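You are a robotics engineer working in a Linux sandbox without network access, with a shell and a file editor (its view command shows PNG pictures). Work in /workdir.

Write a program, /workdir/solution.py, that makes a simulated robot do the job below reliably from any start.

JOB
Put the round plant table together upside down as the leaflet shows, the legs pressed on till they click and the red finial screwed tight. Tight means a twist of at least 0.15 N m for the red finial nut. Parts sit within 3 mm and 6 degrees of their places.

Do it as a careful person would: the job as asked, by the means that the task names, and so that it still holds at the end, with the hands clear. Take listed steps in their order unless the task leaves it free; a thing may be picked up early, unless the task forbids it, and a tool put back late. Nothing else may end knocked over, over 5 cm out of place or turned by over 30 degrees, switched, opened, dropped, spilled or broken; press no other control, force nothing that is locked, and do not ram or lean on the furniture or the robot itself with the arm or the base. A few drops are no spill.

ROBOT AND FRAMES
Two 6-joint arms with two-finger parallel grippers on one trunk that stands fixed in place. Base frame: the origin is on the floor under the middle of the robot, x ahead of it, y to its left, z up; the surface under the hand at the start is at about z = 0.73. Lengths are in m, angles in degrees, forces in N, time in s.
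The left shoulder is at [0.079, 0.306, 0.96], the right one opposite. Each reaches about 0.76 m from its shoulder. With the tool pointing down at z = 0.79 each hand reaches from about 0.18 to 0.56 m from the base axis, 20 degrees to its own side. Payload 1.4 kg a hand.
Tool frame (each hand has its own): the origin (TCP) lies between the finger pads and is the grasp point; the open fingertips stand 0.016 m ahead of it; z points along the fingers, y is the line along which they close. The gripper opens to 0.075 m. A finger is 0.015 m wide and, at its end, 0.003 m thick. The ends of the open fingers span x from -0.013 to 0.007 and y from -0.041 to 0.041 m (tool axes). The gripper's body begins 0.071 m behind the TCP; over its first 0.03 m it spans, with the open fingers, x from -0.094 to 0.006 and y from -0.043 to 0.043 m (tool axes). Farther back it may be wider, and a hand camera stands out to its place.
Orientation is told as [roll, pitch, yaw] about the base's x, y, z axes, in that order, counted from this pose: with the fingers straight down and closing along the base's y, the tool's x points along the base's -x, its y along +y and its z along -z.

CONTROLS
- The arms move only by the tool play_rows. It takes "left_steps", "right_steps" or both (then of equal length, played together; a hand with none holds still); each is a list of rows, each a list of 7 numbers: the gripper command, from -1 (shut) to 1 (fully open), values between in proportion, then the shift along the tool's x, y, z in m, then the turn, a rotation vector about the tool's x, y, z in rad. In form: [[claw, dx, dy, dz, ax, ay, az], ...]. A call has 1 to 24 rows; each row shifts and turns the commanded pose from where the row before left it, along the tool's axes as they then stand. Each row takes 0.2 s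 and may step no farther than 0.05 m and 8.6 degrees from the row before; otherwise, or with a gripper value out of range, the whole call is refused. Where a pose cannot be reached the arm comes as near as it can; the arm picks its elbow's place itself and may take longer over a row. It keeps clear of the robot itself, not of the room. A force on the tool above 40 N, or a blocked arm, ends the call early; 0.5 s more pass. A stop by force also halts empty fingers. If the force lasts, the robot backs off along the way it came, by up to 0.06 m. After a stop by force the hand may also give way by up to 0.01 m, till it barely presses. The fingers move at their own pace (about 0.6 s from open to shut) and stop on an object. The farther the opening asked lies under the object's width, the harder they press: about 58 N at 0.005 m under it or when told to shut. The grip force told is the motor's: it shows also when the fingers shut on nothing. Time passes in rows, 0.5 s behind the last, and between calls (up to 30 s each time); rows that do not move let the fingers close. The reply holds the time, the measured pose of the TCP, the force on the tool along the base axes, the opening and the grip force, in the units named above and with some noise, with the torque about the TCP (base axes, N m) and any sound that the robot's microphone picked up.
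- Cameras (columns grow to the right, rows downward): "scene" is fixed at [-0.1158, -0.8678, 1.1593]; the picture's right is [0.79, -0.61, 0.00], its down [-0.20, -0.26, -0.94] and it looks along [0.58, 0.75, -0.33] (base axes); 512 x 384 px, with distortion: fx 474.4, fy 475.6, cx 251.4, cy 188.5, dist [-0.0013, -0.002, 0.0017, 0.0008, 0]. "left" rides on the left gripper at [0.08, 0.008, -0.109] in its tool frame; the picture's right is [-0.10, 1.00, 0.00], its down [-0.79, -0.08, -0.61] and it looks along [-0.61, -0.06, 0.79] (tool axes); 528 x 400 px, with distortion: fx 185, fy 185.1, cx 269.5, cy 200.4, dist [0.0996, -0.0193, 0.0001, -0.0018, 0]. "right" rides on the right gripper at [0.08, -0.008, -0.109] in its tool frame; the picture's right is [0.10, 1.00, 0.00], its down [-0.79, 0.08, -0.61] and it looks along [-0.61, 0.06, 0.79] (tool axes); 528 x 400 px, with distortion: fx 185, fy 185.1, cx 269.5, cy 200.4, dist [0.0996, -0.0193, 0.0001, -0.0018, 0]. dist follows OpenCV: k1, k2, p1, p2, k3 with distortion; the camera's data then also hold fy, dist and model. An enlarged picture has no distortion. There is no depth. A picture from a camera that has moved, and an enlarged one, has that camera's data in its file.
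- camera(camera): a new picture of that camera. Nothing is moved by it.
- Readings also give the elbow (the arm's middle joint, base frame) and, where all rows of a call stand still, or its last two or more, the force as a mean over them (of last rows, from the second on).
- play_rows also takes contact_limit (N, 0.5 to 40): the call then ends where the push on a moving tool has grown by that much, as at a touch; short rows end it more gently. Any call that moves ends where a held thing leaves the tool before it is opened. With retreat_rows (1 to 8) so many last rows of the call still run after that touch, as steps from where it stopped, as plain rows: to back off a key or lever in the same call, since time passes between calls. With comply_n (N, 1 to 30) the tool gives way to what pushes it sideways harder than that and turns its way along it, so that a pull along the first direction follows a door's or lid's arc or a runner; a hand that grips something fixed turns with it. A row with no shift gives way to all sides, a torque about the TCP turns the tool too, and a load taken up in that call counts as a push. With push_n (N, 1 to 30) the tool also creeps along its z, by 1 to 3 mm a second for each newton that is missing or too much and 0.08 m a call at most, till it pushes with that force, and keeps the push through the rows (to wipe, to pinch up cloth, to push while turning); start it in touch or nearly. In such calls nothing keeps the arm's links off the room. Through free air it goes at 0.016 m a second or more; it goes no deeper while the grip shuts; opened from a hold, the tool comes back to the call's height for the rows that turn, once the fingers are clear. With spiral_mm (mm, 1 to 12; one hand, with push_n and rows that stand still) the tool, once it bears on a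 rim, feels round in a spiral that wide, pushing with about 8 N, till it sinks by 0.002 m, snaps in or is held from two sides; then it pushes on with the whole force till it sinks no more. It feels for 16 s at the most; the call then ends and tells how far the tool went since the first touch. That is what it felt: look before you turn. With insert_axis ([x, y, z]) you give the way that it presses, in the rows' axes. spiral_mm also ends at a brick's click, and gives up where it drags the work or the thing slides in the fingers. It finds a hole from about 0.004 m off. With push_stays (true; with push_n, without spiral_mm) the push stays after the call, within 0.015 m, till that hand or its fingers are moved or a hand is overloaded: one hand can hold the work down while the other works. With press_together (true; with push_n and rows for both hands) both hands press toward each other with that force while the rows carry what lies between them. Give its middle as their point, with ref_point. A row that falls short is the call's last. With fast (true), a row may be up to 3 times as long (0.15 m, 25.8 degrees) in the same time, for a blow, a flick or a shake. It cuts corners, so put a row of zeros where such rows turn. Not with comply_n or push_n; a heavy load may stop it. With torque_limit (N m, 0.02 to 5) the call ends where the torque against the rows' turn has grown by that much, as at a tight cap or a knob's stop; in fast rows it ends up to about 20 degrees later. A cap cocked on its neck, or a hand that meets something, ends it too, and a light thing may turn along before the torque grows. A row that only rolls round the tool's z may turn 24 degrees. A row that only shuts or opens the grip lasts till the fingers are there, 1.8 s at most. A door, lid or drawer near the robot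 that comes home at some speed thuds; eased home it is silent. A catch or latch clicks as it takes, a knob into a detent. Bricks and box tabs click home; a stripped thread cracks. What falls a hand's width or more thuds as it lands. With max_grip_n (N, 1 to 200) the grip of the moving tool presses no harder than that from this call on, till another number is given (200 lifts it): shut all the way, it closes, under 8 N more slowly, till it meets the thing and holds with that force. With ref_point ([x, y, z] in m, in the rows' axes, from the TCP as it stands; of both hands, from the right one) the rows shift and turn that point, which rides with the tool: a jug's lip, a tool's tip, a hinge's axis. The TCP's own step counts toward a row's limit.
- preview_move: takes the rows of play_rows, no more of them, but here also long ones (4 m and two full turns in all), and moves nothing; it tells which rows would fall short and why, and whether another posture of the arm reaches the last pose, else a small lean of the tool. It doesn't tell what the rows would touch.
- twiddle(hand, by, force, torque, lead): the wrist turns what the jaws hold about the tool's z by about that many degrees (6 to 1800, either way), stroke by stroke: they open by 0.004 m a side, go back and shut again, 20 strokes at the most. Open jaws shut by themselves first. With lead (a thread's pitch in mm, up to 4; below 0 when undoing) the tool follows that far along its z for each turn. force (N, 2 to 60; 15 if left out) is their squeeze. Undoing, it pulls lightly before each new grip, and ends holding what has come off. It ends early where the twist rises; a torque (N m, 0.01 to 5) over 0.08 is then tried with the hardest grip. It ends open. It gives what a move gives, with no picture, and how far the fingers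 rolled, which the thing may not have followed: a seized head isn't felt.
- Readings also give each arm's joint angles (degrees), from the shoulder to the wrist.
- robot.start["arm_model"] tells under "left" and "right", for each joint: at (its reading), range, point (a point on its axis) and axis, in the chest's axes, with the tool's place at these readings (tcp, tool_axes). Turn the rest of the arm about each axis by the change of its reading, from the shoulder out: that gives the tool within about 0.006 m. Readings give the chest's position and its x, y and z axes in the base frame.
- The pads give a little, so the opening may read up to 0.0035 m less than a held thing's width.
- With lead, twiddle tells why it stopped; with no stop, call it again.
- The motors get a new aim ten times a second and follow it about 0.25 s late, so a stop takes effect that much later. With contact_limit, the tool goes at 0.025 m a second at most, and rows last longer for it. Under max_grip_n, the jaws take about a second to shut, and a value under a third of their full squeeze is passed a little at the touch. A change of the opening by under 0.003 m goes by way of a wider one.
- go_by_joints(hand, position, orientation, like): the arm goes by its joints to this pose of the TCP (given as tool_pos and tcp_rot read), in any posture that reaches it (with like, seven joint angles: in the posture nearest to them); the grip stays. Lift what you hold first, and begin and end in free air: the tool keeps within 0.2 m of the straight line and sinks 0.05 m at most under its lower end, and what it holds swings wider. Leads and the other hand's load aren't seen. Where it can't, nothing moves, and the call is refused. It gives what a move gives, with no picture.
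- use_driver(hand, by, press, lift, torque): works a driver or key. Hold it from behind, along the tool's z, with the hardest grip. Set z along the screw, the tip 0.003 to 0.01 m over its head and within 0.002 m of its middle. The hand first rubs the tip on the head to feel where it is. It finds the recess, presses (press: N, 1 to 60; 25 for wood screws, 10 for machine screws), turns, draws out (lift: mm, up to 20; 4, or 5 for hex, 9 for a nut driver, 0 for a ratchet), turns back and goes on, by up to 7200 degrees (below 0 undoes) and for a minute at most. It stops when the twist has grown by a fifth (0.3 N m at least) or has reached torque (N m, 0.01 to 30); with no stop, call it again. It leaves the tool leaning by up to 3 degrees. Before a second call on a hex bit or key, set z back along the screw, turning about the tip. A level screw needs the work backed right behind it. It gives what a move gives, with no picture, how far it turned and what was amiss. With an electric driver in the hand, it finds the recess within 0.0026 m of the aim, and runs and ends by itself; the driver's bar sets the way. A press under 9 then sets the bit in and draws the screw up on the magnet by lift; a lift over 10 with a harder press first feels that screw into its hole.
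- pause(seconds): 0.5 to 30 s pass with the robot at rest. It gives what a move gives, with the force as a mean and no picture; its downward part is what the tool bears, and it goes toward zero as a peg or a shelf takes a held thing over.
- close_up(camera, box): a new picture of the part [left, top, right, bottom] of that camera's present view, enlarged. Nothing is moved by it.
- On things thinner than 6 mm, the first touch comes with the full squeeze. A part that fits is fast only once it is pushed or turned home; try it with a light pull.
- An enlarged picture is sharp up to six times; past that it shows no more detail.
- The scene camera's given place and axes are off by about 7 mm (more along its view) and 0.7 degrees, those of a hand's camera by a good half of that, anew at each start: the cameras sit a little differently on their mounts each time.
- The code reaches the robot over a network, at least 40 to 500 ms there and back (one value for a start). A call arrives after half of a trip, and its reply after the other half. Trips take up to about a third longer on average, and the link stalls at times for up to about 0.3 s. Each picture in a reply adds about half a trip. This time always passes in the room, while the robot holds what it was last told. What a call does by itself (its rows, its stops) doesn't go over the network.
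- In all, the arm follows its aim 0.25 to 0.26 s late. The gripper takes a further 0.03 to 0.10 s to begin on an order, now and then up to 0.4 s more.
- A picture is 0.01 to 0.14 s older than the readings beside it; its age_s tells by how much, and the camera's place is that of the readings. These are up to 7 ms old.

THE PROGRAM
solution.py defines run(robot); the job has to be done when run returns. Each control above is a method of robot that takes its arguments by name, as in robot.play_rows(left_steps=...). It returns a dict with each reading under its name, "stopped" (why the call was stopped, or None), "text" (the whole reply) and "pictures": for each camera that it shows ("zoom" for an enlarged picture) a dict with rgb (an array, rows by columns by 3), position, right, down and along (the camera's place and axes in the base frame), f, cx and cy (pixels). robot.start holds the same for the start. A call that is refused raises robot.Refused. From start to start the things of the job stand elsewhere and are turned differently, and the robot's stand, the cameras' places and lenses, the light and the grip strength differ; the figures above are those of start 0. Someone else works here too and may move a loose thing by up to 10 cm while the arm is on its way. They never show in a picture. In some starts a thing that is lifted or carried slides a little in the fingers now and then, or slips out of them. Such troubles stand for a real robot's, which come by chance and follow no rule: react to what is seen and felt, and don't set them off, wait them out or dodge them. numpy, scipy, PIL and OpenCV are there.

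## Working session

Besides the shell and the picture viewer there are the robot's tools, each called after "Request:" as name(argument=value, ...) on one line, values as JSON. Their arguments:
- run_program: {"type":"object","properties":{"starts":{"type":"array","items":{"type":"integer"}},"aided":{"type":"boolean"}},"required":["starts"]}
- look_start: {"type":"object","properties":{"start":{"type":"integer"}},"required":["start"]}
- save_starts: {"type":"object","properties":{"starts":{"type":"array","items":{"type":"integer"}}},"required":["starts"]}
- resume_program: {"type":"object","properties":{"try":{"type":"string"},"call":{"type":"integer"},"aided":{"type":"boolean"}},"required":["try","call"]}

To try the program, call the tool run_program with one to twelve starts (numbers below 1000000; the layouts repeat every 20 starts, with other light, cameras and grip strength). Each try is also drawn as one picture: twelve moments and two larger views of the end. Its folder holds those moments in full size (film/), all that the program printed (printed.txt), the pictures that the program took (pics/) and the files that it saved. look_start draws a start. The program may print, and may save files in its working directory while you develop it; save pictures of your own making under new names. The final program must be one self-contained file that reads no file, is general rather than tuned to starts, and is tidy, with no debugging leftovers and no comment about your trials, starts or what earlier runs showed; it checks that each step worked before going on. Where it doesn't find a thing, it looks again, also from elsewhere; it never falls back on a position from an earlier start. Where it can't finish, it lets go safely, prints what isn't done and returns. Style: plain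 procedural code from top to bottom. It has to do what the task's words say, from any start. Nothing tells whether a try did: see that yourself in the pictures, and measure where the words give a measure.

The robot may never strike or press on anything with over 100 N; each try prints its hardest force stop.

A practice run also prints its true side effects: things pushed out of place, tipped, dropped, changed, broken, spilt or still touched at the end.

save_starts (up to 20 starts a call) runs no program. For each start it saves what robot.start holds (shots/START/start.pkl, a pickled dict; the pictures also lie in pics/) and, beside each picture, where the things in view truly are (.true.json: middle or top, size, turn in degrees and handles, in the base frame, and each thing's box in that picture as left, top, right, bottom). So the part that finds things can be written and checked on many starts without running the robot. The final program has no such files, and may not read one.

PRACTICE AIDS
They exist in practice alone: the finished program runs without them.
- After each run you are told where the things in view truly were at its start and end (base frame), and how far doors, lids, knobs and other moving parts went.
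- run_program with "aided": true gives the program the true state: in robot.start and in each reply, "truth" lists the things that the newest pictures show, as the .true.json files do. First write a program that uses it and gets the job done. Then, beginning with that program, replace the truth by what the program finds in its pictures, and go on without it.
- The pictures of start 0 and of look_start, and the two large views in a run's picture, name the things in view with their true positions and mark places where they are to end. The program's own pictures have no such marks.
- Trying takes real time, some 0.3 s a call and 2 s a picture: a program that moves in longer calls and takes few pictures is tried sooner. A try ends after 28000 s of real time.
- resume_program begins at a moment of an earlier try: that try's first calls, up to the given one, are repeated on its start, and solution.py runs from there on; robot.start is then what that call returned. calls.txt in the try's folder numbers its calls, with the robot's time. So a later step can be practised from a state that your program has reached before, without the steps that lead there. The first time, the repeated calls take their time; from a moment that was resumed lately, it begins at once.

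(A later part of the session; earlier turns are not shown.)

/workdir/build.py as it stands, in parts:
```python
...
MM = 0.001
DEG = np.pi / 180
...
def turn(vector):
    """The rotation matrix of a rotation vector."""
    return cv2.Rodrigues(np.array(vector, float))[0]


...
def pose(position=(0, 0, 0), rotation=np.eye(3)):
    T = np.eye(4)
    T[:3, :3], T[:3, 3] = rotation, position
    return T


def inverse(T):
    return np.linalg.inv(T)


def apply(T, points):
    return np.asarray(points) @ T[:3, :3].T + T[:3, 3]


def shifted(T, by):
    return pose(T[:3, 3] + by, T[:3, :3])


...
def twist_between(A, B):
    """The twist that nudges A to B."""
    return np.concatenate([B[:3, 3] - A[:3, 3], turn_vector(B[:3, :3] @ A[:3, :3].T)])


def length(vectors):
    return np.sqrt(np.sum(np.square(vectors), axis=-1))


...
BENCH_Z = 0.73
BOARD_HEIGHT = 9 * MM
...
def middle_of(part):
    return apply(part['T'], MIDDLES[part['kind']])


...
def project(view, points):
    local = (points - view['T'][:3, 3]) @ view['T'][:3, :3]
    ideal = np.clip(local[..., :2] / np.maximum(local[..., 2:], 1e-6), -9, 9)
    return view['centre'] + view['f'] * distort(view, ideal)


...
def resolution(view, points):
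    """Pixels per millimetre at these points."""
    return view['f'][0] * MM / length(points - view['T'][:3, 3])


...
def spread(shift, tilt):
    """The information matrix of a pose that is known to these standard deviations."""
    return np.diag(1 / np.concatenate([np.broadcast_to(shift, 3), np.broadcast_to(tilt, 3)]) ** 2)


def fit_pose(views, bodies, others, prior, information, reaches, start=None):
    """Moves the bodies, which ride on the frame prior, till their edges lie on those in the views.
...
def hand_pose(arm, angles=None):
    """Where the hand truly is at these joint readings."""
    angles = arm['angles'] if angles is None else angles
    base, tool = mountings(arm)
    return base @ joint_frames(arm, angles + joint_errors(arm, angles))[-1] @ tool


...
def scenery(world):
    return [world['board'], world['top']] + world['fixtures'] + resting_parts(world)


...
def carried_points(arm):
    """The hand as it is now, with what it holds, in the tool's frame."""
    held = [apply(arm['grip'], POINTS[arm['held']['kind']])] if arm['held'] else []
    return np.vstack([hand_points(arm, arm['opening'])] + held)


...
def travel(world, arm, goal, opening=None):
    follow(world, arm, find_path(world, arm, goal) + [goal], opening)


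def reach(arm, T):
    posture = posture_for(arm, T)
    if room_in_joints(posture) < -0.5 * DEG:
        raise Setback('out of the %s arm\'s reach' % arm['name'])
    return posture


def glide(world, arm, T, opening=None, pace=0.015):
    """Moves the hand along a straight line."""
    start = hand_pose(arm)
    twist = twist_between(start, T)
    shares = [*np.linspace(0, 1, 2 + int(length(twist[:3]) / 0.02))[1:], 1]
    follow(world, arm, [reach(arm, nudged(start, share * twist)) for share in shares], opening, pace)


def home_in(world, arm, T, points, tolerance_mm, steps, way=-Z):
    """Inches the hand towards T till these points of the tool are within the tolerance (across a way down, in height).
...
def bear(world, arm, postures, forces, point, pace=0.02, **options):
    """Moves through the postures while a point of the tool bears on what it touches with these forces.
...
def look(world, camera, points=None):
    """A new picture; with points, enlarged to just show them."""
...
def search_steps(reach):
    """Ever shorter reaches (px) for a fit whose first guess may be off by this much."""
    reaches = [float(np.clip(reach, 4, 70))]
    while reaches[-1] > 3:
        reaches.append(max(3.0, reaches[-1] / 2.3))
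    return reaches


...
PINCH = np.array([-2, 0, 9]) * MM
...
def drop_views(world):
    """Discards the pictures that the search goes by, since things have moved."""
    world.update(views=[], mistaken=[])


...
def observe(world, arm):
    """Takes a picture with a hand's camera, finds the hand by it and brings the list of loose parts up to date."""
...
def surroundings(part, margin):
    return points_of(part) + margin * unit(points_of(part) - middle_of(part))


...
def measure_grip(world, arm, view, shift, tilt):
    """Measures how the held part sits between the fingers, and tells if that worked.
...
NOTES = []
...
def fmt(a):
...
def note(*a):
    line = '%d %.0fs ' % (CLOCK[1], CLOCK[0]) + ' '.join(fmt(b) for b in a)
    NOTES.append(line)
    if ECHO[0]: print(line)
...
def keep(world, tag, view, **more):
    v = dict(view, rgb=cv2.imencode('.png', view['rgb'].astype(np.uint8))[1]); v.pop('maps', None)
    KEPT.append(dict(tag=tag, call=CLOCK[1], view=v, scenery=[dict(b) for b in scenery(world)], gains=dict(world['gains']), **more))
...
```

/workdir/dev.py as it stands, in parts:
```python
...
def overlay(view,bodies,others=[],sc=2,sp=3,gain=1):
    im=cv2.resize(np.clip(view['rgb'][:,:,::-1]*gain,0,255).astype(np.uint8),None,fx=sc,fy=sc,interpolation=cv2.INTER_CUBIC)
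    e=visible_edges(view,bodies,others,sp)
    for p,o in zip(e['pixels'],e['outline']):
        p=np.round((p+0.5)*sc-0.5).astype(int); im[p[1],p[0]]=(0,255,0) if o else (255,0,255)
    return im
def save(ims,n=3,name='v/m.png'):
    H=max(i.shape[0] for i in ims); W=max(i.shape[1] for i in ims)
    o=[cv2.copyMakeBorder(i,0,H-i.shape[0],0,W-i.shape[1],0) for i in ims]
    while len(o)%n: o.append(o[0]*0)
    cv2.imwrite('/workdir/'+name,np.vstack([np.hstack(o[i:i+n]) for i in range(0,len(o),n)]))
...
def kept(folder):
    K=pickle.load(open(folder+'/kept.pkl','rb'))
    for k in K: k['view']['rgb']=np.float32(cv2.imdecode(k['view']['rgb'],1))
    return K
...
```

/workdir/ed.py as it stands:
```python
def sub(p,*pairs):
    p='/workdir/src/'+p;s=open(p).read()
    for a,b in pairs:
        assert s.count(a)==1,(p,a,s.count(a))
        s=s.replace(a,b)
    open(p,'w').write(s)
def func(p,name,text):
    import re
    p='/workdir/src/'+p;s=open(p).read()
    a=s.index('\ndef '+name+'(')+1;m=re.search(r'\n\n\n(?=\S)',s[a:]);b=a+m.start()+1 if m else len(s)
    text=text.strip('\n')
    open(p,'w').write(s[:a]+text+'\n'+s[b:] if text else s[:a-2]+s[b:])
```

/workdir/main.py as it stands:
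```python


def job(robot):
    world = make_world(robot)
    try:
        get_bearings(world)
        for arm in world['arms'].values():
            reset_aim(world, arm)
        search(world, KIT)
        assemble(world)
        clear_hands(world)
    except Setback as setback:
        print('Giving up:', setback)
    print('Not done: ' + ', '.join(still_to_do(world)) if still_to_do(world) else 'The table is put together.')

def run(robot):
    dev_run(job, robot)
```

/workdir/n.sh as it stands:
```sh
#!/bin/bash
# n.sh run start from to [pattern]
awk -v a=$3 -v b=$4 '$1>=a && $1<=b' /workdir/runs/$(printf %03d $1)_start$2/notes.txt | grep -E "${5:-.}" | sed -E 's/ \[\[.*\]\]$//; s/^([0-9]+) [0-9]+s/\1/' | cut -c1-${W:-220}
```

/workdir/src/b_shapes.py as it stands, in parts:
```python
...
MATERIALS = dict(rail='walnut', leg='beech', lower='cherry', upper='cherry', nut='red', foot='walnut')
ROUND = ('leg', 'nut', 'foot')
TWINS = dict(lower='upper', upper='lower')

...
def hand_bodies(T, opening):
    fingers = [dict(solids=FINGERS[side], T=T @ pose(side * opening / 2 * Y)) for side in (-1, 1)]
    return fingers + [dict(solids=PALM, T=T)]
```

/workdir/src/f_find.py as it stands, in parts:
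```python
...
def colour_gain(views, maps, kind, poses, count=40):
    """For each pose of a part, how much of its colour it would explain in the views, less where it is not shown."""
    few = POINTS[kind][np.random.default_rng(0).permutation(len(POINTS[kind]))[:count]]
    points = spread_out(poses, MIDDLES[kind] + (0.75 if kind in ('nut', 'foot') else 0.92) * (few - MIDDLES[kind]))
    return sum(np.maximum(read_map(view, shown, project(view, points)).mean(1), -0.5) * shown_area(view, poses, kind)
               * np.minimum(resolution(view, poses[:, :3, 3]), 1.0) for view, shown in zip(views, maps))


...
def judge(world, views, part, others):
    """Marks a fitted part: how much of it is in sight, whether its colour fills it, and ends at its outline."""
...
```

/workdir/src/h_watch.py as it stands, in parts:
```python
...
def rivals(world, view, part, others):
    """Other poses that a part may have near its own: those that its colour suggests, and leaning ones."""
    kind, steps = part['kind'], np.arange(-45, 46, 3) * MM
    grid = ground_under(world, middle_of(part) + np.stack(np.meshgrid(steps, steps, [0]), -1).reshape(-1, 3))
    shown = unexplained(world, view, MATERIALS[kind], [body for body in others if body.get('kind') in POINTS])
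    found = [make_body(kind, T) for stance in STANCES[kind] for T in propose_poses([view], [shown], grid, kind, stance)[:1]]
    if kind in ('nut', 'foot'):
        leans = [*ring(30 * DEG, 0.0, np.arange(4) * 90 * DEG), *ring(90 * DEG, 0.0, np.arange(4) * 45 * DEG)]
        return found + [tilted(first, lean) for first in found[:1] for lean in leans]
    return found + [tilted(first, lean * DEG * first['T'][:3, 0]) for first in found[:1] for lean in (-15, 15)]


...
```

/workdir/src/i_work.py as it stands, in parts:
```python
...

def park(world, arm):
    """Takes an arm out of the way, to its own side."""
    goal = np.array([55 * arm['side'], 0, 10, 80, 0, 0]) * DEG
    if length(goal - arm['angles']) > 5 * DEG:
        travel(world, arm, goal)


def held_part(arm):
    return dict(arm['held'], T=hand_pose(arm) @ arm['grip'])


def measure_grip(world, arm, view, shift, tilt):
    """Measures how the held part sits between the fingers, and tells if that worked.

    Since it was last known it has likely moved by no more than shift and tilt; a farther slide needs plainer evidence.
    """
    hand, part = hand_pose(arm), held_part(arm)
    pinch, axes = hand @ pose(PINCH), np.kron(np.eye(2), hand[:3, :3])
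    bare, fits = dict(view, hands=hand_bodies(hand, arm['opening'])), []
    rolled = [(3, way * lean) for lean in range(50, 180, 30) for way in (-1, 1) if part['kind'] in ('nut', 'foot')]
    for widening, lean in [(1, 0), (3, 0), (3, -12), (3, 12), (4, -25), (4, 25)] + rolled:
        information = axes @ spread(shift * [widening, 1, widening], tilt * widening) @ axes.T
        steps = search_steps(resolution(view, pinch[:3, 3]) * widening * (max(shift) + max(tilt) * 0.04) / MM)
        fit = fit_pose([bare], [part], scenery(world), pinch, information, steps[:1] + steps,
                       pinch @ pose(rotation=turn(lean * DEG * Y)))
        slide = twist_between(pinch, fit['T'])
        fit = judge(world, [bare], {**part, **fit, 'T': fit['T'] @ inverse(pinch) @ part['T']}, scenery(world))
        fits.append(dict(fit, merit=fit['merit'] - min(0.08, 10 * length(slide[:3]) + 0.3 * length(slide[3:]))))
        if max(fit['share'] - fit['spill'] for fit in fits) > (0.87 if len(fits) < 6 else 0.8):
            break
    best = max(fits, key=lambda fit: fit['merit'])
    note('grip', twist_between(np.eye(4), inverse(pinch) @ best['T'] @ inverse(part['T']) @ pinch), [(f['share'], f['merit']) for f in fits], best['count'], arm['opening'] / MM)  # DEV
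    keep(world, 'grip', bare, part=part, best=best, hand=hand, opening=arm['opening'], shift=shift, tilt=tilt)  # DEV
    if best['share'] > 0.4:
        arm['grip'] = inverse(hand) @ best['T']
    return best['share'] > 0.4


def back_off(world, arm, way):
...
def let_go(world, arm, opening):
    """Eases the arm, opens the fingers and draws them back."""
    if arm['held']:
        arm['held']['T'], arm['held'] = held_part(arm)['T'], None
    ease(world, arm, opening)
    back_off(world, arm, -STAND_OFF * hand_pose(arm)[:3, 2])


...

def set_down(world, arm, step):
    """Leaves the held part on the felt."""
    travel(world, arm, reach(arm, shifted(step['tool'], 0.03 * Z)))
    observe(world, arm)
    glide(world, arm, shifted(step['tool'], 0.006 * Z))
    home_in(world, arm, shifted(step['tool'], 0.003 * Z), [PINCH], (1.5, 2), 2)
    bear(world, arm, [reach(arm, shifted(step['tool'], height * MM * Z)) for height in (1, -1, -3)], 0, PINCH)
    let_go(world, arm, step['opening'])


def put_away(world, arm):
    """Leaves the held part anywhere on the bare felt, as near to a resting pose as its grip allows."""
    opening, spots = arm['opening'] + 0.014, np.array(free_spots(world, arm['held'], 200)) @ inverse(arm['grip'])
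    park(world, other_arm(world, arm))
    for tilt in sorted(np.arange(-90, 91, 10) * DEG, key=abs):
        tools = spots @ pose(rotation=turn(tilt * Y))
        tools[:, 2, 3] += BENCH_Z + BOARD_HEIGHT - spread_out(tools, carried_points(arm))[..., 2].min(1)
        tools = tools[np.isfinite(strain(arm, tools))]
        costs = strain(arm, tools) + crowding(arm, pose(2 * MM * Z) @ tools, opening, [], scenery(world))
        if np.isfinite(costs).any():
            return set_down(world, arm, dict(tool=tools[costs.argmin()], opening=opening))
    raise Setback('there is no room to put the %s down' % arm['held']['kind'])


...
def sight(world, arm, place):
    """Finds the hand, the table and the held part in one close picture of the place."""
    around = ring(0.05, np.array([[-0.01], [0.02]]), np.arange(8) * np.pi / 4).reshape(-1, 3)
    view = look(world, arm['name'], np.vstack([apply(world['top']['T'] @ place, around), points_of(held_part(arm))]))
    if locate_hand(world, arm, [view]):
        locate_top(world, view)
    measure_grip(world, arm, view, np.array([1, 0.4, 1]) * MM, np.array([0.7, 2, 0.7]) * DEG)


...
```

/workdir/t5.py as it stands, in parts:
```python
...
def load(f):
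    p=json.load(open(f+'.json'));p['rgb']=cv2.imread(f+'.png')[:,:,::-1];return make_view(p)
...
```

View /workdir/v/m.png

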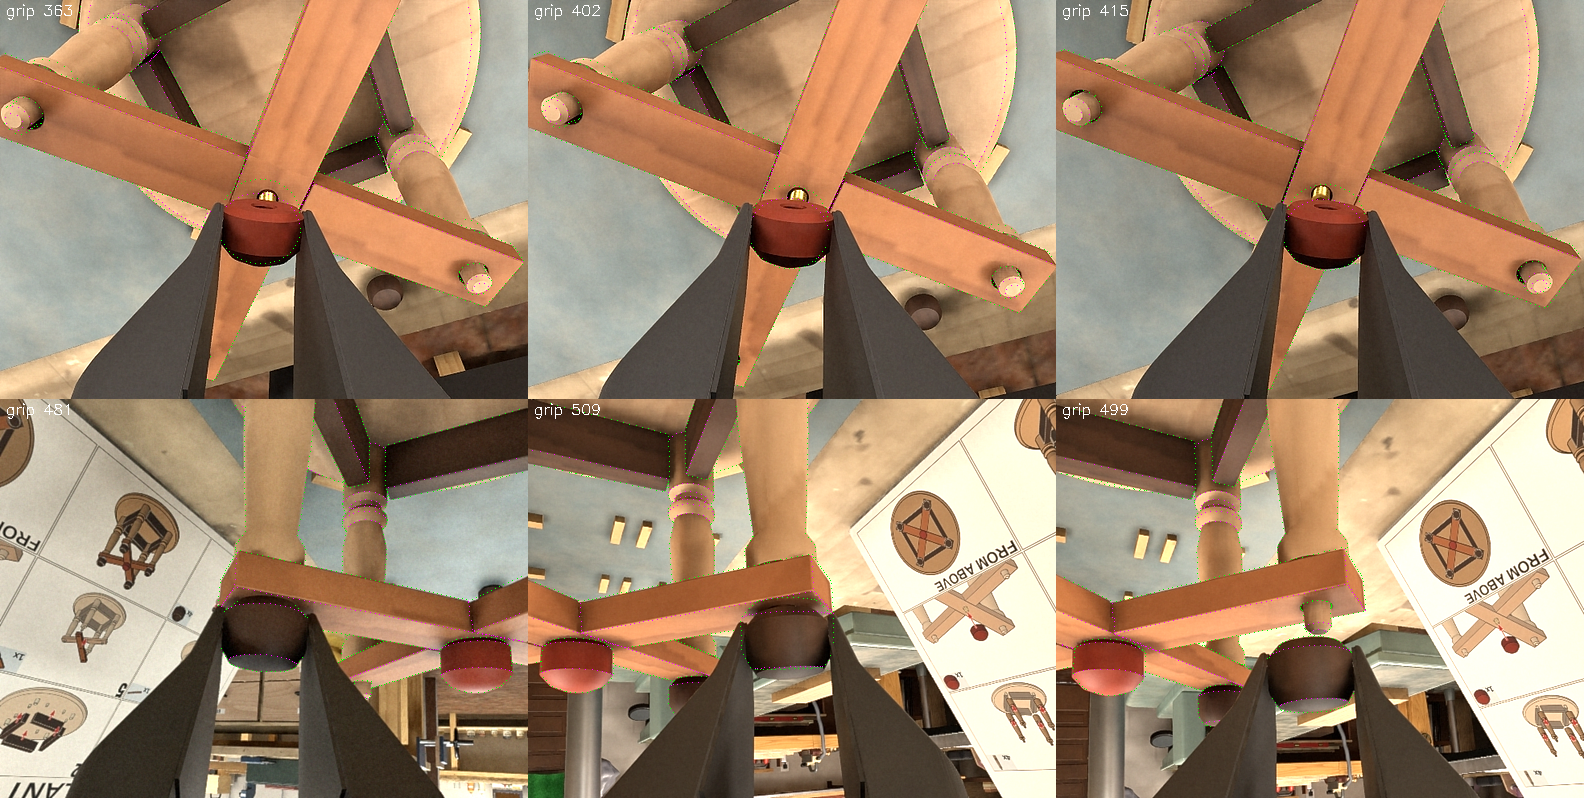

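```bash
cd /workdir; export OMP_NUM_THREADS=1; sed -i 's/printf "%03d" \$1/printf "%03d" $((10#$1))/; s/printf %03d \$1/printf %03d $((10#$1))/' n.sh; cat > t36.py <<'E'
from dev import *
import dev
last={};dev.keep=lambda *a,**k: last.update(k);ims=[]
for a in sys.argv[1:]:
    r,s,cs=a.split(':');K=pickle.load(open('runs/%03d_start%s/kept.pkl'%(int(r),s),'rb'))
    for c in map(int,cs.split(',')):
        k=min([k for k in K if k['tag']=='grip'],key=lambda k:abs(k['call']-c));v=dict(k['view'],rgb=np.float32(cv2.imdecode(k['view']['rgb'],1)));S=k['scenery']
        dev.hand_pose=lambda arm:k['hand'];dev.scenery=lambda w:S;w=dict(gains=k['gains'],board=S[0],top=S[1],fixtures=S[2:4])
        arm=dict(held=k['part'],grip=inverse(k['hand'])@k['part']['T'],opening=k['opening']);measure_grip(w,arm,v,k['shift'],k['tilt']);f=last['best']
        print(k['call'],fmt(k['part']['T']),fmt(f['T']),NOTES[-1][5:330])
        im=overlay(v,[f],v['hands'],sc=3,sp=2,gain=1.6);c=(project(v,middle_of(f))*3).astype(int);ims.append(im[max(c[1]-190,0):c[1]+190,max(c[0]-220,0):c[0]+220])
save(ims,4)
E
python3 t36.py 17:22:350,363,402,415 17:32:481,509,499
```

```text
352 <405.5 -88.9 917.3 yaw 150.7 tilt 0.1> <410.8 -92.2 923.8 yaw 148.9 tilt 37.5> grip [-5.7 -0.1 -4.3|0.09 37.60 -0.34] [[0.647 0.824] [0.655 0.735] [0.65 0.762] [0.65 0.726] [0.695 0.779] [0.694 0.767] [0.655 0.726] [0.664 0.751] [0.69 0.812] [0.667 0.809] [0.663 0.752] [0.712 0.853] [0.525 -9.81e-05] [0.56 0.0901] [0.333 -0.232] [0.486 0.0322]] 32.7 23.9
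363 <406.2 -89.2 916.0 yaw 151.0 tilt 0.5> <408.4 -90.9 917.4 yaw 149.8 tilt 26.8> grip [-4.9 -0.3 -0.1|-2.08 27.16 0.07] [[0.68 0.903] [0.675 0.816] [0.673 0.864] [0.676 0.817] [0.718 0.919] [0.666 0.845] [0.674 0.816] [0.699 0.851] [0.657 0.804] [0.775 0.941] [0.678 0.799] [0.733 0.892] [0.463 -0.00211] [0.577 0.000545] [0.385 -0.215] [0.602 0.128]] 37.2 23.9
402 <405.0 -89.1 918.4 yaw 150.8 tilt 0.2> <410.0 -92.0 924.4 yaw 147.4 tilt 40.7> grip [-6.1 0.1 -2.7|1.41 40.91 -1.41] [[0.644 0.863] [0.661 0.832] [0.667 0.88] [0.657 0.871] [0.656 0.876] [0.665 0.883] [0.662 0.876] [0.663 0.841] [0.659 0.825] [0.731 0.862] [0.512 0.623] [0.767 0.93] [0.42 -0.134] [0.536 0.00122] [0.396 -0.13] [0.478 0.0831]] 36.8 23.9
415 <402.4 -90.8 917.7 yaw 150.5 tilt 0.1> <406.3 -93.5 922.9 yaw 148.7 tilt 31.6> grip [-5.7 0.2 -3.7|0.12 31.60 -0.79] [[0.614 0.761] [0.641 0.766] [0.638 0.76] [0.634 0.714] [0.627 0.718] [0.651 0.752] [0.652 0.794] [0.642 0.764] [0.645 0.78] [0.661 0.797] [0.642 0.78] [0.749 0.847] [0.48 -0.0726] [0.535 0.016] [0.52 -0.0546] [0.4 0.0137]] 38.2 23.9
481 <566.6 -148.1 901.2 yaw 0.8 tilt 0.2> <566.6 -148.0 901.2 yaw 0.9 tilt 0.4> grip [-0.0 0.1 0.0|0.06 -0.25 -0.06] [[0.8 0.801] [0.8 0.799] [0.8 0.8] [0.804 0.805] [0.755 0.787] [0.696 0.631] [0.808 0.825] [0.797 0.816] [0.738 0.667] [0.803 0.802] [0.693 0.63] [0.736 0.386] [0.734 0.665] [0.594 0.183] [0.52 0.192] [0.798 0.798]] 33.9 26.9
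509 <564.8 -28.6 903.9 yaw -148.8 tilt 0.1> <559.0 -17.1 904.4 yaw -149.6 tilt 10.5> grip [8.0 0.5 -7.1|-1.17 10.33 1.81] [[0.798 0.801] [0.802 0.819] [0.805 0.821] [0.812 0.831] [0.706 0.78] [0.761 0.865] [0.803 0.82] [0.746 0.86] [0.736 0.756] [0.835 0.647] [0.803 0.818] [0.701 0.0664] [0.718 0.83] [0.516 -0.138] [0.22 -0.22] [0.806 0.821]] 34.2 26.5
499 <560.6 -29.8 915.6 yaw -149.1 tilt 0.8> <560.6 -29.0 916.0 yaw -149.1 tilt 0.8> grip [0.5 0.2 -0.9|-0.85 -1.12 0.71] [[0.869 0.882] [0.877 0.886]] 48.2 26.5
```

View /workdir/v/m.png

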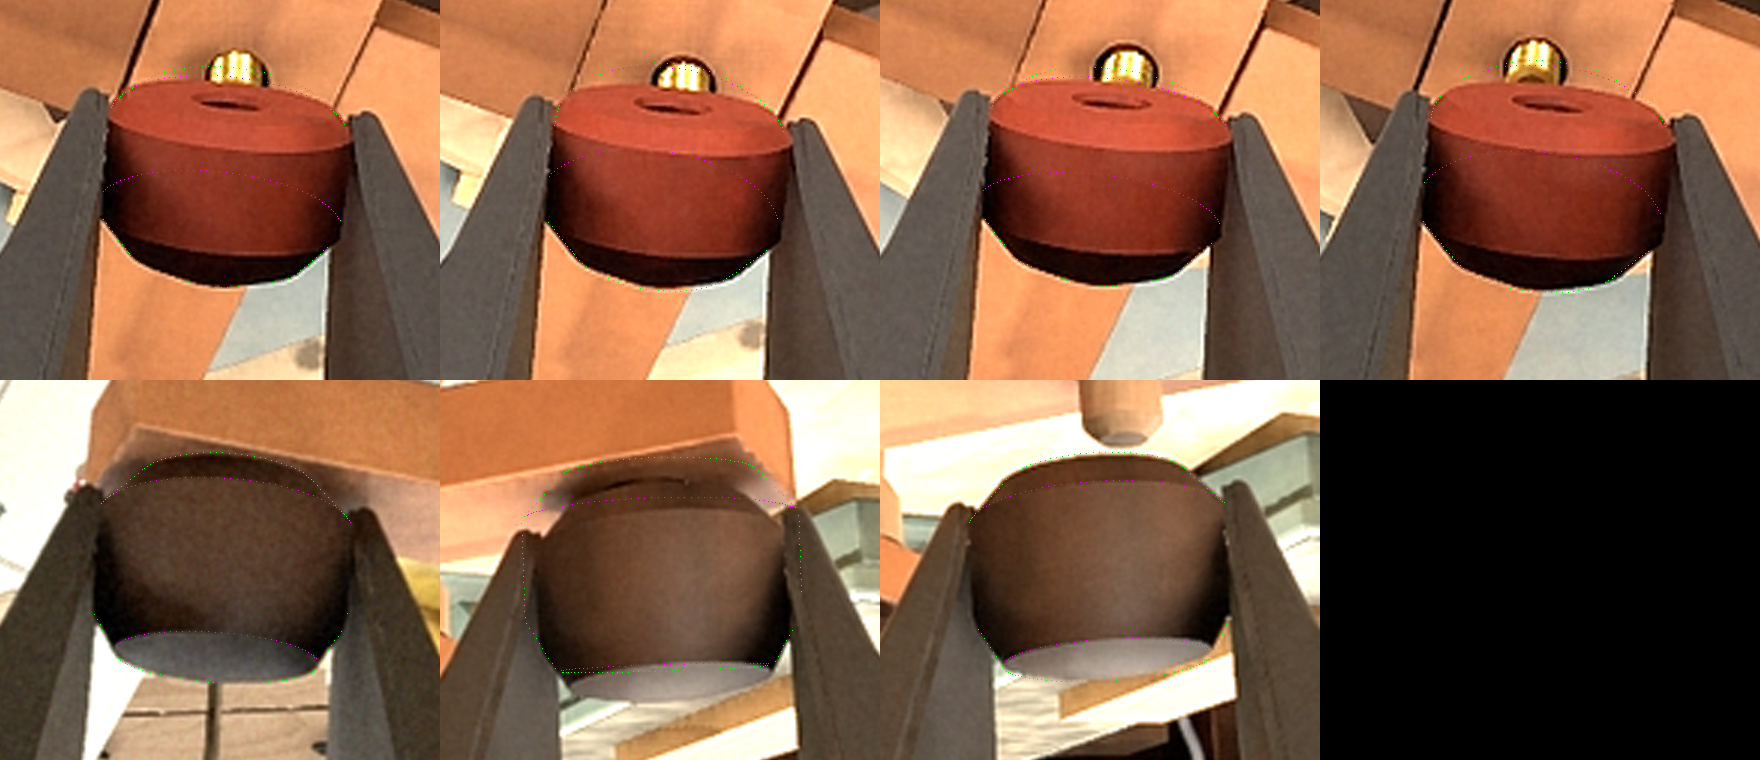

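```bash
cd /workdir; export OMP_NUM_THREADS=1; python3 - <<'E'
from ed import *
func('i_work.py','measure_grip','''
def measure_grip(world, arm, view, shift, tilt):
    """Measures how the held part sits between the fingers.

    Since it was last known it has likely moved by no more than shift and tilt; a farther slide needs plainer evidence.
    """
    hand, part = hand_pose(arm), held_part(arm)
    small, axes = part['kind'] in SMALL, np.kron(np.eye(2), hand[:3, :3])
    pivot = pose(middle_of(part) if small else apply(hand, PINCH), hand[:3, :3])
    bare, fits = dict(view, hands=hand_bodies(hand, arm['opening'])), []
    rolled = [(3, way * lean) for lean in range(50, 180, 25) for way in (-1, 1) if small]
    for widening, lean in [(1, 0), (3, 0), (3, -12), (3, 12), (4, -25), (4, 25)] + rolled:
        information = axes @ spread(shift * [widening, 1, widening], tilt * widening) @ axes.T
        steps = search_steps(resolution(view, pivot[:3, 3]) * widening * (max(shift) + max(tilt) * 0.04) / MM)
        guess = dict(part, T=pivot @ pose(rotation=turn(lean * DEG * Y)) @ inverse(pivot) @ part['T'])
        fit = fit_pose([bare], [guess], scenery(world), pivot, information, steps[:1] + steps)
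        fit = judge(world, [bare], {**part, **fit, 'T': fit['T'] @ inverse(pivot) @ guess['T']}, scenery(world))
        slid, swung = length(twist_between(pivot, fit['T'] @ inverse(part['T']) @ pivot).reshape(2, 3))
        fits.append(dict(fit, merit=fit['merit'] - min(0.08, 10 * slid + 0.3 * swung) - small * (15 * slid + 0.04 * swung)))
        if max(fit['share'] - fit['spill'] for fit in fits) > (0.87 if len(fits) < 6 else 0.8):
            break
    best = max(fits, key=lambda fit: fit['merit'])
    note('grip', twist_between(np.eye(4), inverse(pivot) @ best['T'] @ inverse(part['T']) @ pivot), best['share'], [f['merit'] for f in fits], best['count'], arm['opening'] / MM)  # DEV
    keep(world, 'grip', bare, part=part, best=best, hand=hand, opening=arm['opening'], shift=shift, tilt=tilt)  # DEV
    if best['share'] > 0.4:
        arm['grip'] = inverse(hand) @ best['T']
''')
sub('b_shapes.py',("ROUND = ('leg', 'nut', 'foot')\n","SMALL = ('nut', 'foot')\nROUND = ('leg',) + SMALL\n"))
sub('h_watch.py',("if kind in ('nut', 'foot'):","if kind in SMALL:"))
sub('f_find.py',("if kind in ('nut', 'foot') else","if kind in SMALL else"))
E
python3 t36.py 17:22:350,363,402,415 17:32:481,509,499 | cut -c1-260;  timeout 500 python3 t22.py 0 rail,leg 017 > /tmp/a.txt 2>&1 & timeout 500 python3 t22.py 0 foot,lower,upper 013 > /tmp/b.txt 2>&1; wait; cut -c1-160 /tmp/a.txt /tmp/b.txt
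```

```text
352 <405.5 -88.9 917.3 yaw 150.7 tilt 0.1> <412.8 -93.3 926.8 yaw 147.4 tilt 49.1> grip [2.2 -0.2 -6.2|0.48 49.15 -0.16] 0.872 [0.787 0.656 0.74 0.779 0.622 0.767 0.507 0.861] 42.7 23.9
363 <406.2 -89.2 916.0 yaw 151.0 tilt 0.5> <412.8 -92.9 923.5 yaw 147.5 tilt 48.2> grip [1.0 -0.1 -4.5|1.47 48.63 -0.51] 0.902 [0.879 0.72 0.68 0.752 0.688 0.868 0.47 0.961] 43.3 23.9
402 <405.0 -89.1 918.4 yaw 150.8 tilt 0.2> <413.5 -93.9 930.5 yaw 130.5 tilt 75.8> grip [1.6 -0.3 -5.2|4.47 75.84 -2.84] 0.842 [0.836 0.826 0.821 0.819 0.707 0.81 0.665 0.825 0.762 1.02] 57.3 23.9
415 <402.4 -90.8 917.7 yaw 150.5 tilt 0.1> <411.4 -96.3 931.9 yaw 133.2 tilt 76.5> grip [2.6 -0.1 -7.0|3.41 76.45 -2.16] 0.864 [0.78 0.714 0.813 0.761 0.66 0.748 0.499 0.769 0.775 1.02] 57.9 23.9
481 <566.6 -148.1 901.2 yaw 0.8 tilt 0.2> <566.7 -147.9 901.2 yaw 0.8 tilt 0.4> grip [-0.1 0.0 0.1|0.02 -0.28 -0.01] 0.796 [0.802 0.794 0.801 0.797 0.589 0.575 0.276 0.459 0.443 0.0415 0.407 0.168 0.449 0.185 0.485 0.151 0.297 0.306] 31 26.9
509 <564.8 -28.6 903.9 yaw -148.8 tilt 0.1> <556.9 -16.1 906.2 yaw -146.4 tilt 50.8> grip [6.3 0.2 -3.7|1.22 50.75 -2.82] 0.681 [0.79 0.803 0.807 0.68 0.547 0.664 0.347 0.841 0.571 0.102 0.56 0.0946 0.474 0.151 0.581 0.136 0.58 0.588] 62.7 26.5
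499 <560.6 -29.8 915.6 yaw -149.1 tilt 0.8> <560.6 -29.2 916.0 yaw -149.1 tilt 0.6> grip [0.3 0.2 -0.7|-0.58 -1.04 0.50] 0.868 [0.868 0.867] 46.9 26.5
017_start20 20 rail 1 12.0 grip [0.9 -0.9 0.5|-0.64 -1.11 0.50] 0.77 [0.815 0.778 0.707 0.774 0.749 0.782] 80.8 12.2
017_start20 107 rail 1 3.9 grip [5.2 0.4 2.3|1.07 -3.06 -0.33] 0.859 [0.83 0.829 0.534 0.194 0.518 0.197] 57.5 12.2
017_start21 27 rail 1 4.2 grip [-2.3 -0.2 0.6|-0.82 0.89 0.40] 0.874 [0.887 0.875 0.74 0.903 0.734 0.548] 84.7 12.2
017_start22 47 rail 1 5.3 grip [4.5 -0.7 -7.2|-0.32 -11.32 0.36] 0.853 [0.863 0.964 0.971 0.965 0.757 0.878] 82.8 12.2
017_start22 103 rail 1 5.0 grip [-5.1 1.3 -0.1|-0.98 1.90 -1.13] 0.849 [0.503 0.474 0.376 0.686 0.711 0.706] 76.4 28.9
017_start24 13 rail 1 19.1 grip [18.8 -0.2 -5.4|-0.81 -12.96 -0.09] 0.846 [0.702 0.728 0.698] 77.8 12.3
017_start24 62 rail 0 14.9 grip [2.1 -1.3 0.9|-2.25 -19.96 -0.13] 0.782 [0.931 0.918 0.973 0.932 0.662 0.937] 33.6 11.9
017_start24 62 rail 1 11.9 grip [-0.0 -1.1 6.2|-0.83 -9.20 -1.18] 0.793 [0.786 0.929 0.9 0.744 0.922 0.702] 105 11.9
017_start24 121 rail 1 3.6 grip [-3.1 0.3 -1.9|0.90 -8.04 0.05] 0.877 [0.929] 65.7 12.3
017_start24 125 rail 1 3.8 grip [-0.4 -0.7 2.3|0.17 0.92 0.21] 0.82 [0.938 0.933] 72.2 11.9
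017_start27 106 rail 1 3.9 grip [0.5 -0.6 -0.2|-0.75 -3.28 0.08] 0.89 [0.982] 56.1 12.2
017_start28 47 rail 0 5.1 grip [3.7 0.0 8.9|-0.08 17.61 1.03] 0.909 [0.597 0.867] 47.3 12.2
017_start28 47 rail 1 5.3 grip [3.4 0.0 14.1|-0.07 15.74 1.02] 0.913 [0.593 0.871] 47.5 12.2
017_start28 118 rail 0 4.1 grip [-2.5 -0.6 -0.7|-0.09 -3.75 0.83] 0.893 [0.901] 82.2 12.2
017_start28 118 rail 1 4.1 grip [0.2 -0.6 -0.4|-0.08 -4.62 0.83] 0.894 [0.915] 82.2 12.2
017_start32 27 rail 1 3.6 grip [-0.2 0.0 -2.0|0.06 0.24 -0.10] 0.876 [1.01] 104 12.1
017_start32 107 rail 1 4.3 grip [1.0 0.0 -1.7|-0.33 0.71 0.43] 0.86 [1.01 0.992 0.867 0.861 0.771 0.755] 37 12.1
017_start34 75 rail 0 15.3 grip [22.0 -1.4 -16.0|-1.83 -16.24 -1.04] 0.803 [0.869 0.974 0.943 0.862 0.916 0.872] 126 28.8
017_start34 75 rail 1 4.2 grip [6.4 -0.2 -0.2|-0.24 6.49 -1.05] 0.811 [0.869 0.979 0.972 0.836 0.952 0.774] 101 28.8
('leg', 0) 52 err med 1.1 p90 2.0 share med 0.88 min 0.80
('leg', 1) 52 err med 1.2 p90 2.0 share med 0.88 min 0.79
('rail', 0) 108 err med 1.5 p90 2.5 share med 0.91 min 0.78
('rail', 1) 108 err med 1.7 p90 3.9 share med 0.90 min 0.77
017_start32 509 foot 0 8.3 grip [6.3 0.2 -3.7|1.22 50.75 -2.82] 0.681 [0.79 0.803 0.807 0.68 0.547 0.664 0.347 0.841 0.571 0.102 0.56 0.0793 0.474 0.132
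017_start32 520 foot 1 8.3 grip [4.8 0.5 -7.7|-0.29 43.00 0.58] 0.64 [0.696 0.68 0.679 0.678 0.699 0.729 0.623 0.796 0.416 -0.00896 0.49 0.138 0.421 0.0
('foot', 0) 71 err med 1.3 p90 2.3 share med 0.92 min 0.68
('foot', 1) 71 err med 1.5 p90 2.4 share med 0.92 min 0.64
('lower', 0) 27 err med 1.1 p90 1.5 share med 0.90 min 0.88
('lower', 1) 27 err med 1.1 p90 1.5 share med 0.90 min 0.88
('upper', 0) 27 err med 1.1 p90 1.7 share med 0.90 min 0.87
('upper', 1) 27 err med 1.0 p90 1.9 share med 0.90 min 0.85
```

```bash
cd /workdir; export OMP_NUM_THREADS=1; grep -n "part\['merit'\] =" src_017/f_find.py; sed -i 's/im=overlay(v,\[f\],v\[.hands.\],sc=3,sp=2,gain=1.6);.*/ims.append(overlay(v,[f],v["hands"],sc=1,sp=2,gain=1.6))/' t36.py; python3 t36.py 17:24:62 17:34:75 17:28:47,118 17:20:20 17:24:13| cut -c1-260; for a in "24 62" "34 75" "28 47" "28 118"; do set -- $a; W=200 ./n.sh 17 $1 $2 $2 grip; done
```

```text
150:    part['merit'] = part['share'] + 0.3 * part['colour'] - part['spill'] + 0.15 * part['holes']
62 <482.3 -249.4 796.8 yaw 19.6 tilt 19.7> <486.4 -248.4 794.5 yaw 18.0 tilt 7.8> grip [2.1 -1.3 0.9|-2.42 -19.96 -0.12] 0.766 [0.931 0.918 0.958 0.932 0.662 0.937] 32.9 11.9
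75 <583.9 20.6 737.1 yaw 96.8 tilt 89.0> <585.7 12.1 752.6 yaw 96.8 tilt 91.0> grip [22.0 -1.4 -16.0|-1.83 -16.24 -1.04] 0.803 [0.869 0.974 0.943 0.862 0.916 0.875] 126 28.8
47 <567.6 -366.7 815.9 yaw -9.3 tilt 163.7> <577.4 -368.7 808.0 yaw -10.3 tilt 178.6> grip [3.7 0.0 8.9|-0.08 17.61 1.02] 0.908 [0.592 0.866] 47.2 12.2
118 <567.1 -499.4 773.4 yaw 123.0 tilt 14.1> <568.7 -502.0 775.0 yaw 123.1 tilt 11.6> grip [-2.5 -0.6 -0.7|-0.09 -3.75 0.83] 0.893 [0.901] 82.2 12.2
20 <437.1 -358.5 781.9 yaw -4.3 tilt 5.2> <442.3 -359.0 775.7 yaw -5.0 tilt 1.1> grip [-4.4 -0.1 5.9|0.99 -4.57 0.51] 0.915 [0.929] 81.4 12.2
13 <222.6 -237.0 772.3 yaw 17.7 tilt 2.6> <223.3 -236.3 774.4 yaw 18.1 tilt 5.6> grip [0.6 0.0 -1.9|-1.04 -4.70 -0.24] 0.875 [0.728 0.719 0.725 0.615 0.731] 92.7 12.3
62 grip [2.1 -1.3 0.3|-2.92 -19.18 0.14] [[0.782 0.932] [0.797 0.916] [0.779 0.922] [0.789 0.935] [0.803 0.956] [0.79 0.936]] 79.5 11.9
75 grip [22.0 -1.4 -16.0|-1.83 -16.24 -1.04] [[0.667 0.839] [0.803 0.964] [0.702 0.724] [0.738 0.882] [0.797 0.958] [0.709 0.869]] 126 28.8
47 grip [3.7 0.0 8.9|-0.08 17.61 1.03] [[0.806 0.638] [0.909 0.827]] 47.3 12.2
118 grip [-2.5 -0.6 -0.7|-0.09 -3.75 0.83] [[0.893 0.895]] 82.2 12.2
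```

View /workdir/v/m.png

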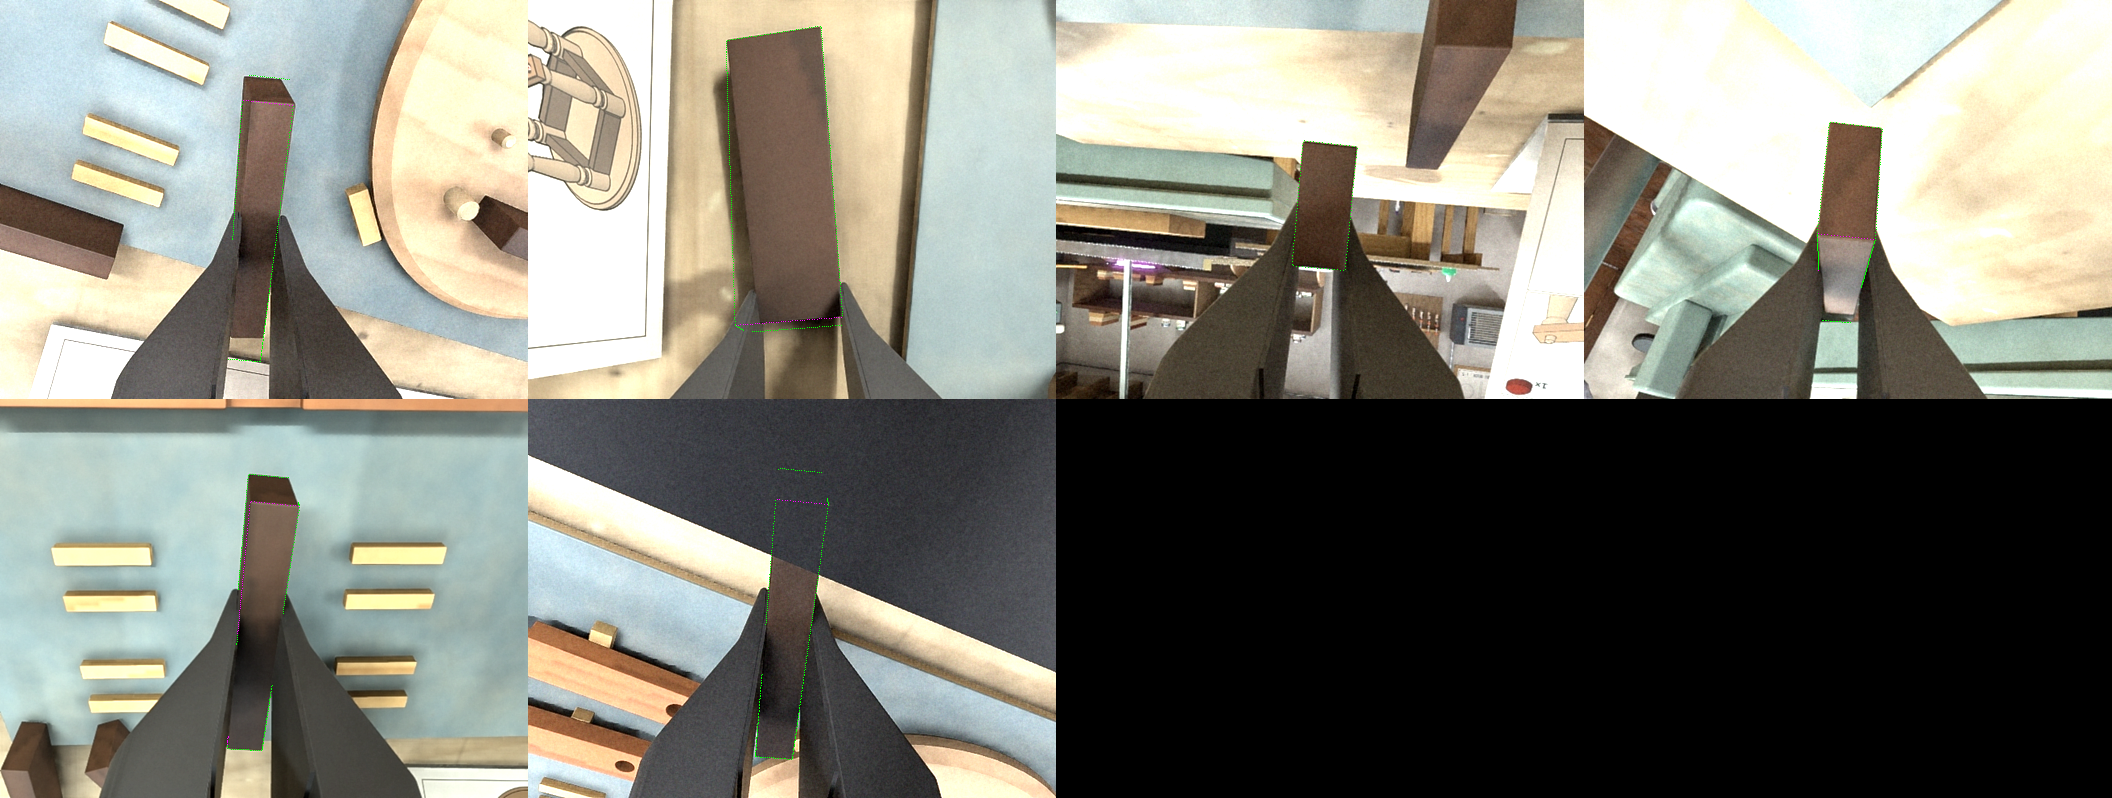

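```bash
cd /workdir; export OMP_NUM_THREADS=1; python3 - <<'E'
from ed import *
sub('i_work.py',("""        fits.append(dict(fit, merit=fit['merit'] - min(0.08, 10 * slid + 0.3 * swung) - small * (15 * slid + 0.04 * swung)))
""","""        doubt = min(0.07, 6 * slid + 0.3 * swung) + (15 if small else 4) * slid + 0.04 * swung
        fits.append(dict(fit, merit=fit['merit'] - 0.15 * fit['holes'] - doubt))
"""),("> (0.87 if len(fits) < 6 else 0.8):","> (0.87 if len(fits) < 6 else 0.8) and len(fits) <= 6:"),
("dict(tool=tools[costs.argmin()], opening=opening)","dict(T=tools[costs.argmin()] @ arm['grip'], opening=opening)"))
func('i_work.py','set_down','''
def set_down(world, arm, T, opening):
    """Leaves the held part on the felt, at T."""
    travel(world, arm, reach(arm, shifted(T, 0.03 * Z) @ inverse(arm['grip'])))
    observe(world, arm)
    measure_grip(world, arm, look(world, arm['name'], surroundings(held_part(arm), 0.012)), *CREEP)
    tool = T @ inverse(arm['grip'])
    tool[2, 3] += max(0, BENCH_Z + BOARD_HEIGHT - apply(tool, carried_points(arm))[:, 2].min())
    glide(world, arm, shifted(tool, 0.006 * Z))
    home_in(world, arm, shifted(tool, 0.003 * Z), [PINCH], (1.5, 2), 2)
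    bear(world, arm, [reach(arm, shifted(tool, height * MM * Z)) for height in (1, -1, -3)], 0, PINCH)
    let_go(world, arm, opening)
    drop_views(world)
''')
sub('i_work.py',("set_down(world, arm, dict(T=tools[costs.argmin()] @ arm['grip'], opening=opening))","set_down(world, arm, tools[costs.argmin()] @ arm['grip'], opening)"),
("            set_down(world, arm, step)","            set_down(world, arm, step['tool'] @ arm['grip'], step['opening'])"),
("measure_grip(world, arm, view, np.array([1, 0.4, 1]) * MM, np.array([0.7, 2, 0.7]) * DEG)","measure_grip(world, arm, view, *CREEP)"),
("def park(","# How far a held part commonly shifts and turns in the fingers, along the tool's axes.\nCREEP = np.array([1, 0.4, 1]) * MM, np.array([0.7, 2, 0.7]) * DEG\n\n\ndef park("))
E
python3 t36.py 17:22:350,363,402,415 17:32:481,509 17:34:75 17:28:47| cut -c1-160; ./mk.sh main.py
```

```text
352 <405.5 -88.9 917.3 yaw 150.7 tilt 0.1> <414.8 -94.2 930.1 yaw 138.6 tilt 74.3> grip [2.5 -0.3 -6.1|2.59 74.33 -0.89] 0.847 [0.795 0.679 0.75 0.789 0.632 0.7
363 <406.2 -89.2 916.0 yaw 151.0 tilt 0.5> <412.8 -92.9 923.5 yaw 147.5 tilt 48.2> grip [1.0 -0.1 -4.5|1.47 48.63 -0.51] 0.902 [0.885 0.742 0.688 0.762 0.698 0.
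402 <405.0 -89.1 918.4 yaw 150.8 tilt 0.2> <413.5 -93.9 930.5 yaw 126.5 tilt 75.8> grip [1.5 -0.3 -5.2|5.07 75.95 -1.80] 0.856 [0.838 0.829 0.826 0.823 0.717 0.
415 <402.4 -90.8 917.7 yaw 150.5 tilt 0.1> <411.3 -96.3 931.8 yaw 130.0 tilt 76.5> grip [2.5 -0.1 -6.9|3.83 76.49 -1.36] 0.864 [0.783 0.724 0.815 0.77 0.67 0.75
481 <566.6 -148.1 901.2 yaw 0.8 tilt 0.2> <566.7 -147.9 901.2 yaw 0.8 tilt 0.4> grip [-0.1 0.0 0.1|0.02 -0.28 -0.01] 0.796 [0.803 0.795 0.802 0.798 0.601 0.585 
509 <564.8 -28.6 903.9 yaw -148.8 tilt 0.1> <564.0 -28.0 903.8 yaw -148.7 tilt 1.5> grip [0.6 -0.1 -0.4|0.76 1.13 -0.79] 0.803 [0.792 0.806 0.81 0.69 0.557 0.67
75 <583.9 20.6 737.1 yaw 96.8 tilt 89.0> <585.7 12.1 752.6 yaw 96.8 tilt 91.0> grip [22.0 -1.4 -16.0|-1.83 -16.24 -1.04] 0.803 [0.839 0.863 0.839 0.802 0.811 0.
47 <567.6 -366.7 815.9 yaw -9.3 tilt 163.7> <577.4 -368.7 808.0 yaw -10.3 tilt 178.6> grip [3.7 0.0 8.9|-0.08 17.61 1.02] 0.908 [0.638 0.825] 47.2 12.2
```

Request:
run_program(starts=[19], aided=true)

```text
start 19: the program ran to its end; ended at 1170 s after 762 calls; force stops 0; side effects: none; picture: runs/020_start19/film.png
truly, at the start (base frame, m): walnut apron rail middle [0.576, -0.34, 0.736], turned -88.0 degrees; walnut bun foot middle [0.337, 0.238, 0.749], turned -143.0 degrees; walnut apron rail middle [0.425, -0.402, 0.754], turned 56.0 degrees; walnut bun foot middle [0.569, 0.311, 0.74], turned 103.0 degrees; walnut apron rail middle [0.207, -0.317, 0.745], turned -131.0 degrees; walnut bun foot middle [0.434, 0.136, 0.749], turned -87.0 degrees; walnut apron rail middle [0.662, -0.393, 0.745], turned -179.0 degrees; walnut bun foot middle [0.36, 0.073, 0.749], turned 22.0 degrees; stretcher with the stud middle [0.45, -0.255, 0.748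], turned -2.0 degrees; stretcher with the middle hole middle [0.305, -0.355, 0.753], turned -90.0 degrees; turned table leg middle [0.49, 0.265, 0.817], turned -90.0 degrees; turned table leg middle [0.49, 0.203, 0.817], turned -90.0 degrees; turned table leg middle [0.49, 0.141, 0.817], turned -90.0 degrees; turned table leg middle [0.49, 0.079, 0.817], turned -90.0 degrees; red finial nut middle [0.202, 0.069, 0.739], turned -68.0 degrees; round plant table top middle [0.405, -0.09, 0.755], turned -90.0 degrees
truly, at the end (base frame, m): walnut apron rail middle [0.344, -0.09, 0.77], turned 90.0 degrees; walnut bun foot middle [0.464, -0.15, 0.912], turned -143.0 degrees; walnut apron rail middle [0.405, -0.03, 0.77], turned 0.0 degrees; walnut bun foot middle [0.344, -0.029, 0.912], turned -55.0 degrees; walnut apron rail middle [0.464, -0.09, 0.77], turned -90.0 degrees; walnut bun foot middle [0.464, -0.03, 0.912], turned -124.0 degrees; walnut apron rail middle [0.404, -0.15, 0.77], turned 180.0 degrees; walnut bun foot middle [0.344, -0.15, 0.912], turned 21.0 degrees; stretcher with the stud middle [0.404, -0.089, 0.9], turned 45.0 degrees; stretcher with the middle hole middle [0.405, -0.089, 0.896], turned -45.0 degrees; turned table leg middle [0.464, -0.15, 0.833], turned -166.0 degrees; turned table leg middle [0.344, -0.15, 0.833], turned -89.0 degrees; turned table leg middle [0.464, -0.03, 0.833], turned -75.0 degrees; turned table leg middle [0.344, -0.03, 0.833], turned -90.0 degrees; red finial nut middle [0.404, -0.089, 0.911], turned 44.0 degrees
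Setback: the fingers do not get down to the rail
Setback: the rail is not seen where it was
Setback: the rail is not seen where it was
Setback: the fingers do not get down to the foot
The table is put together.
calls 762 pics 206 real 1854 cpu 197
```

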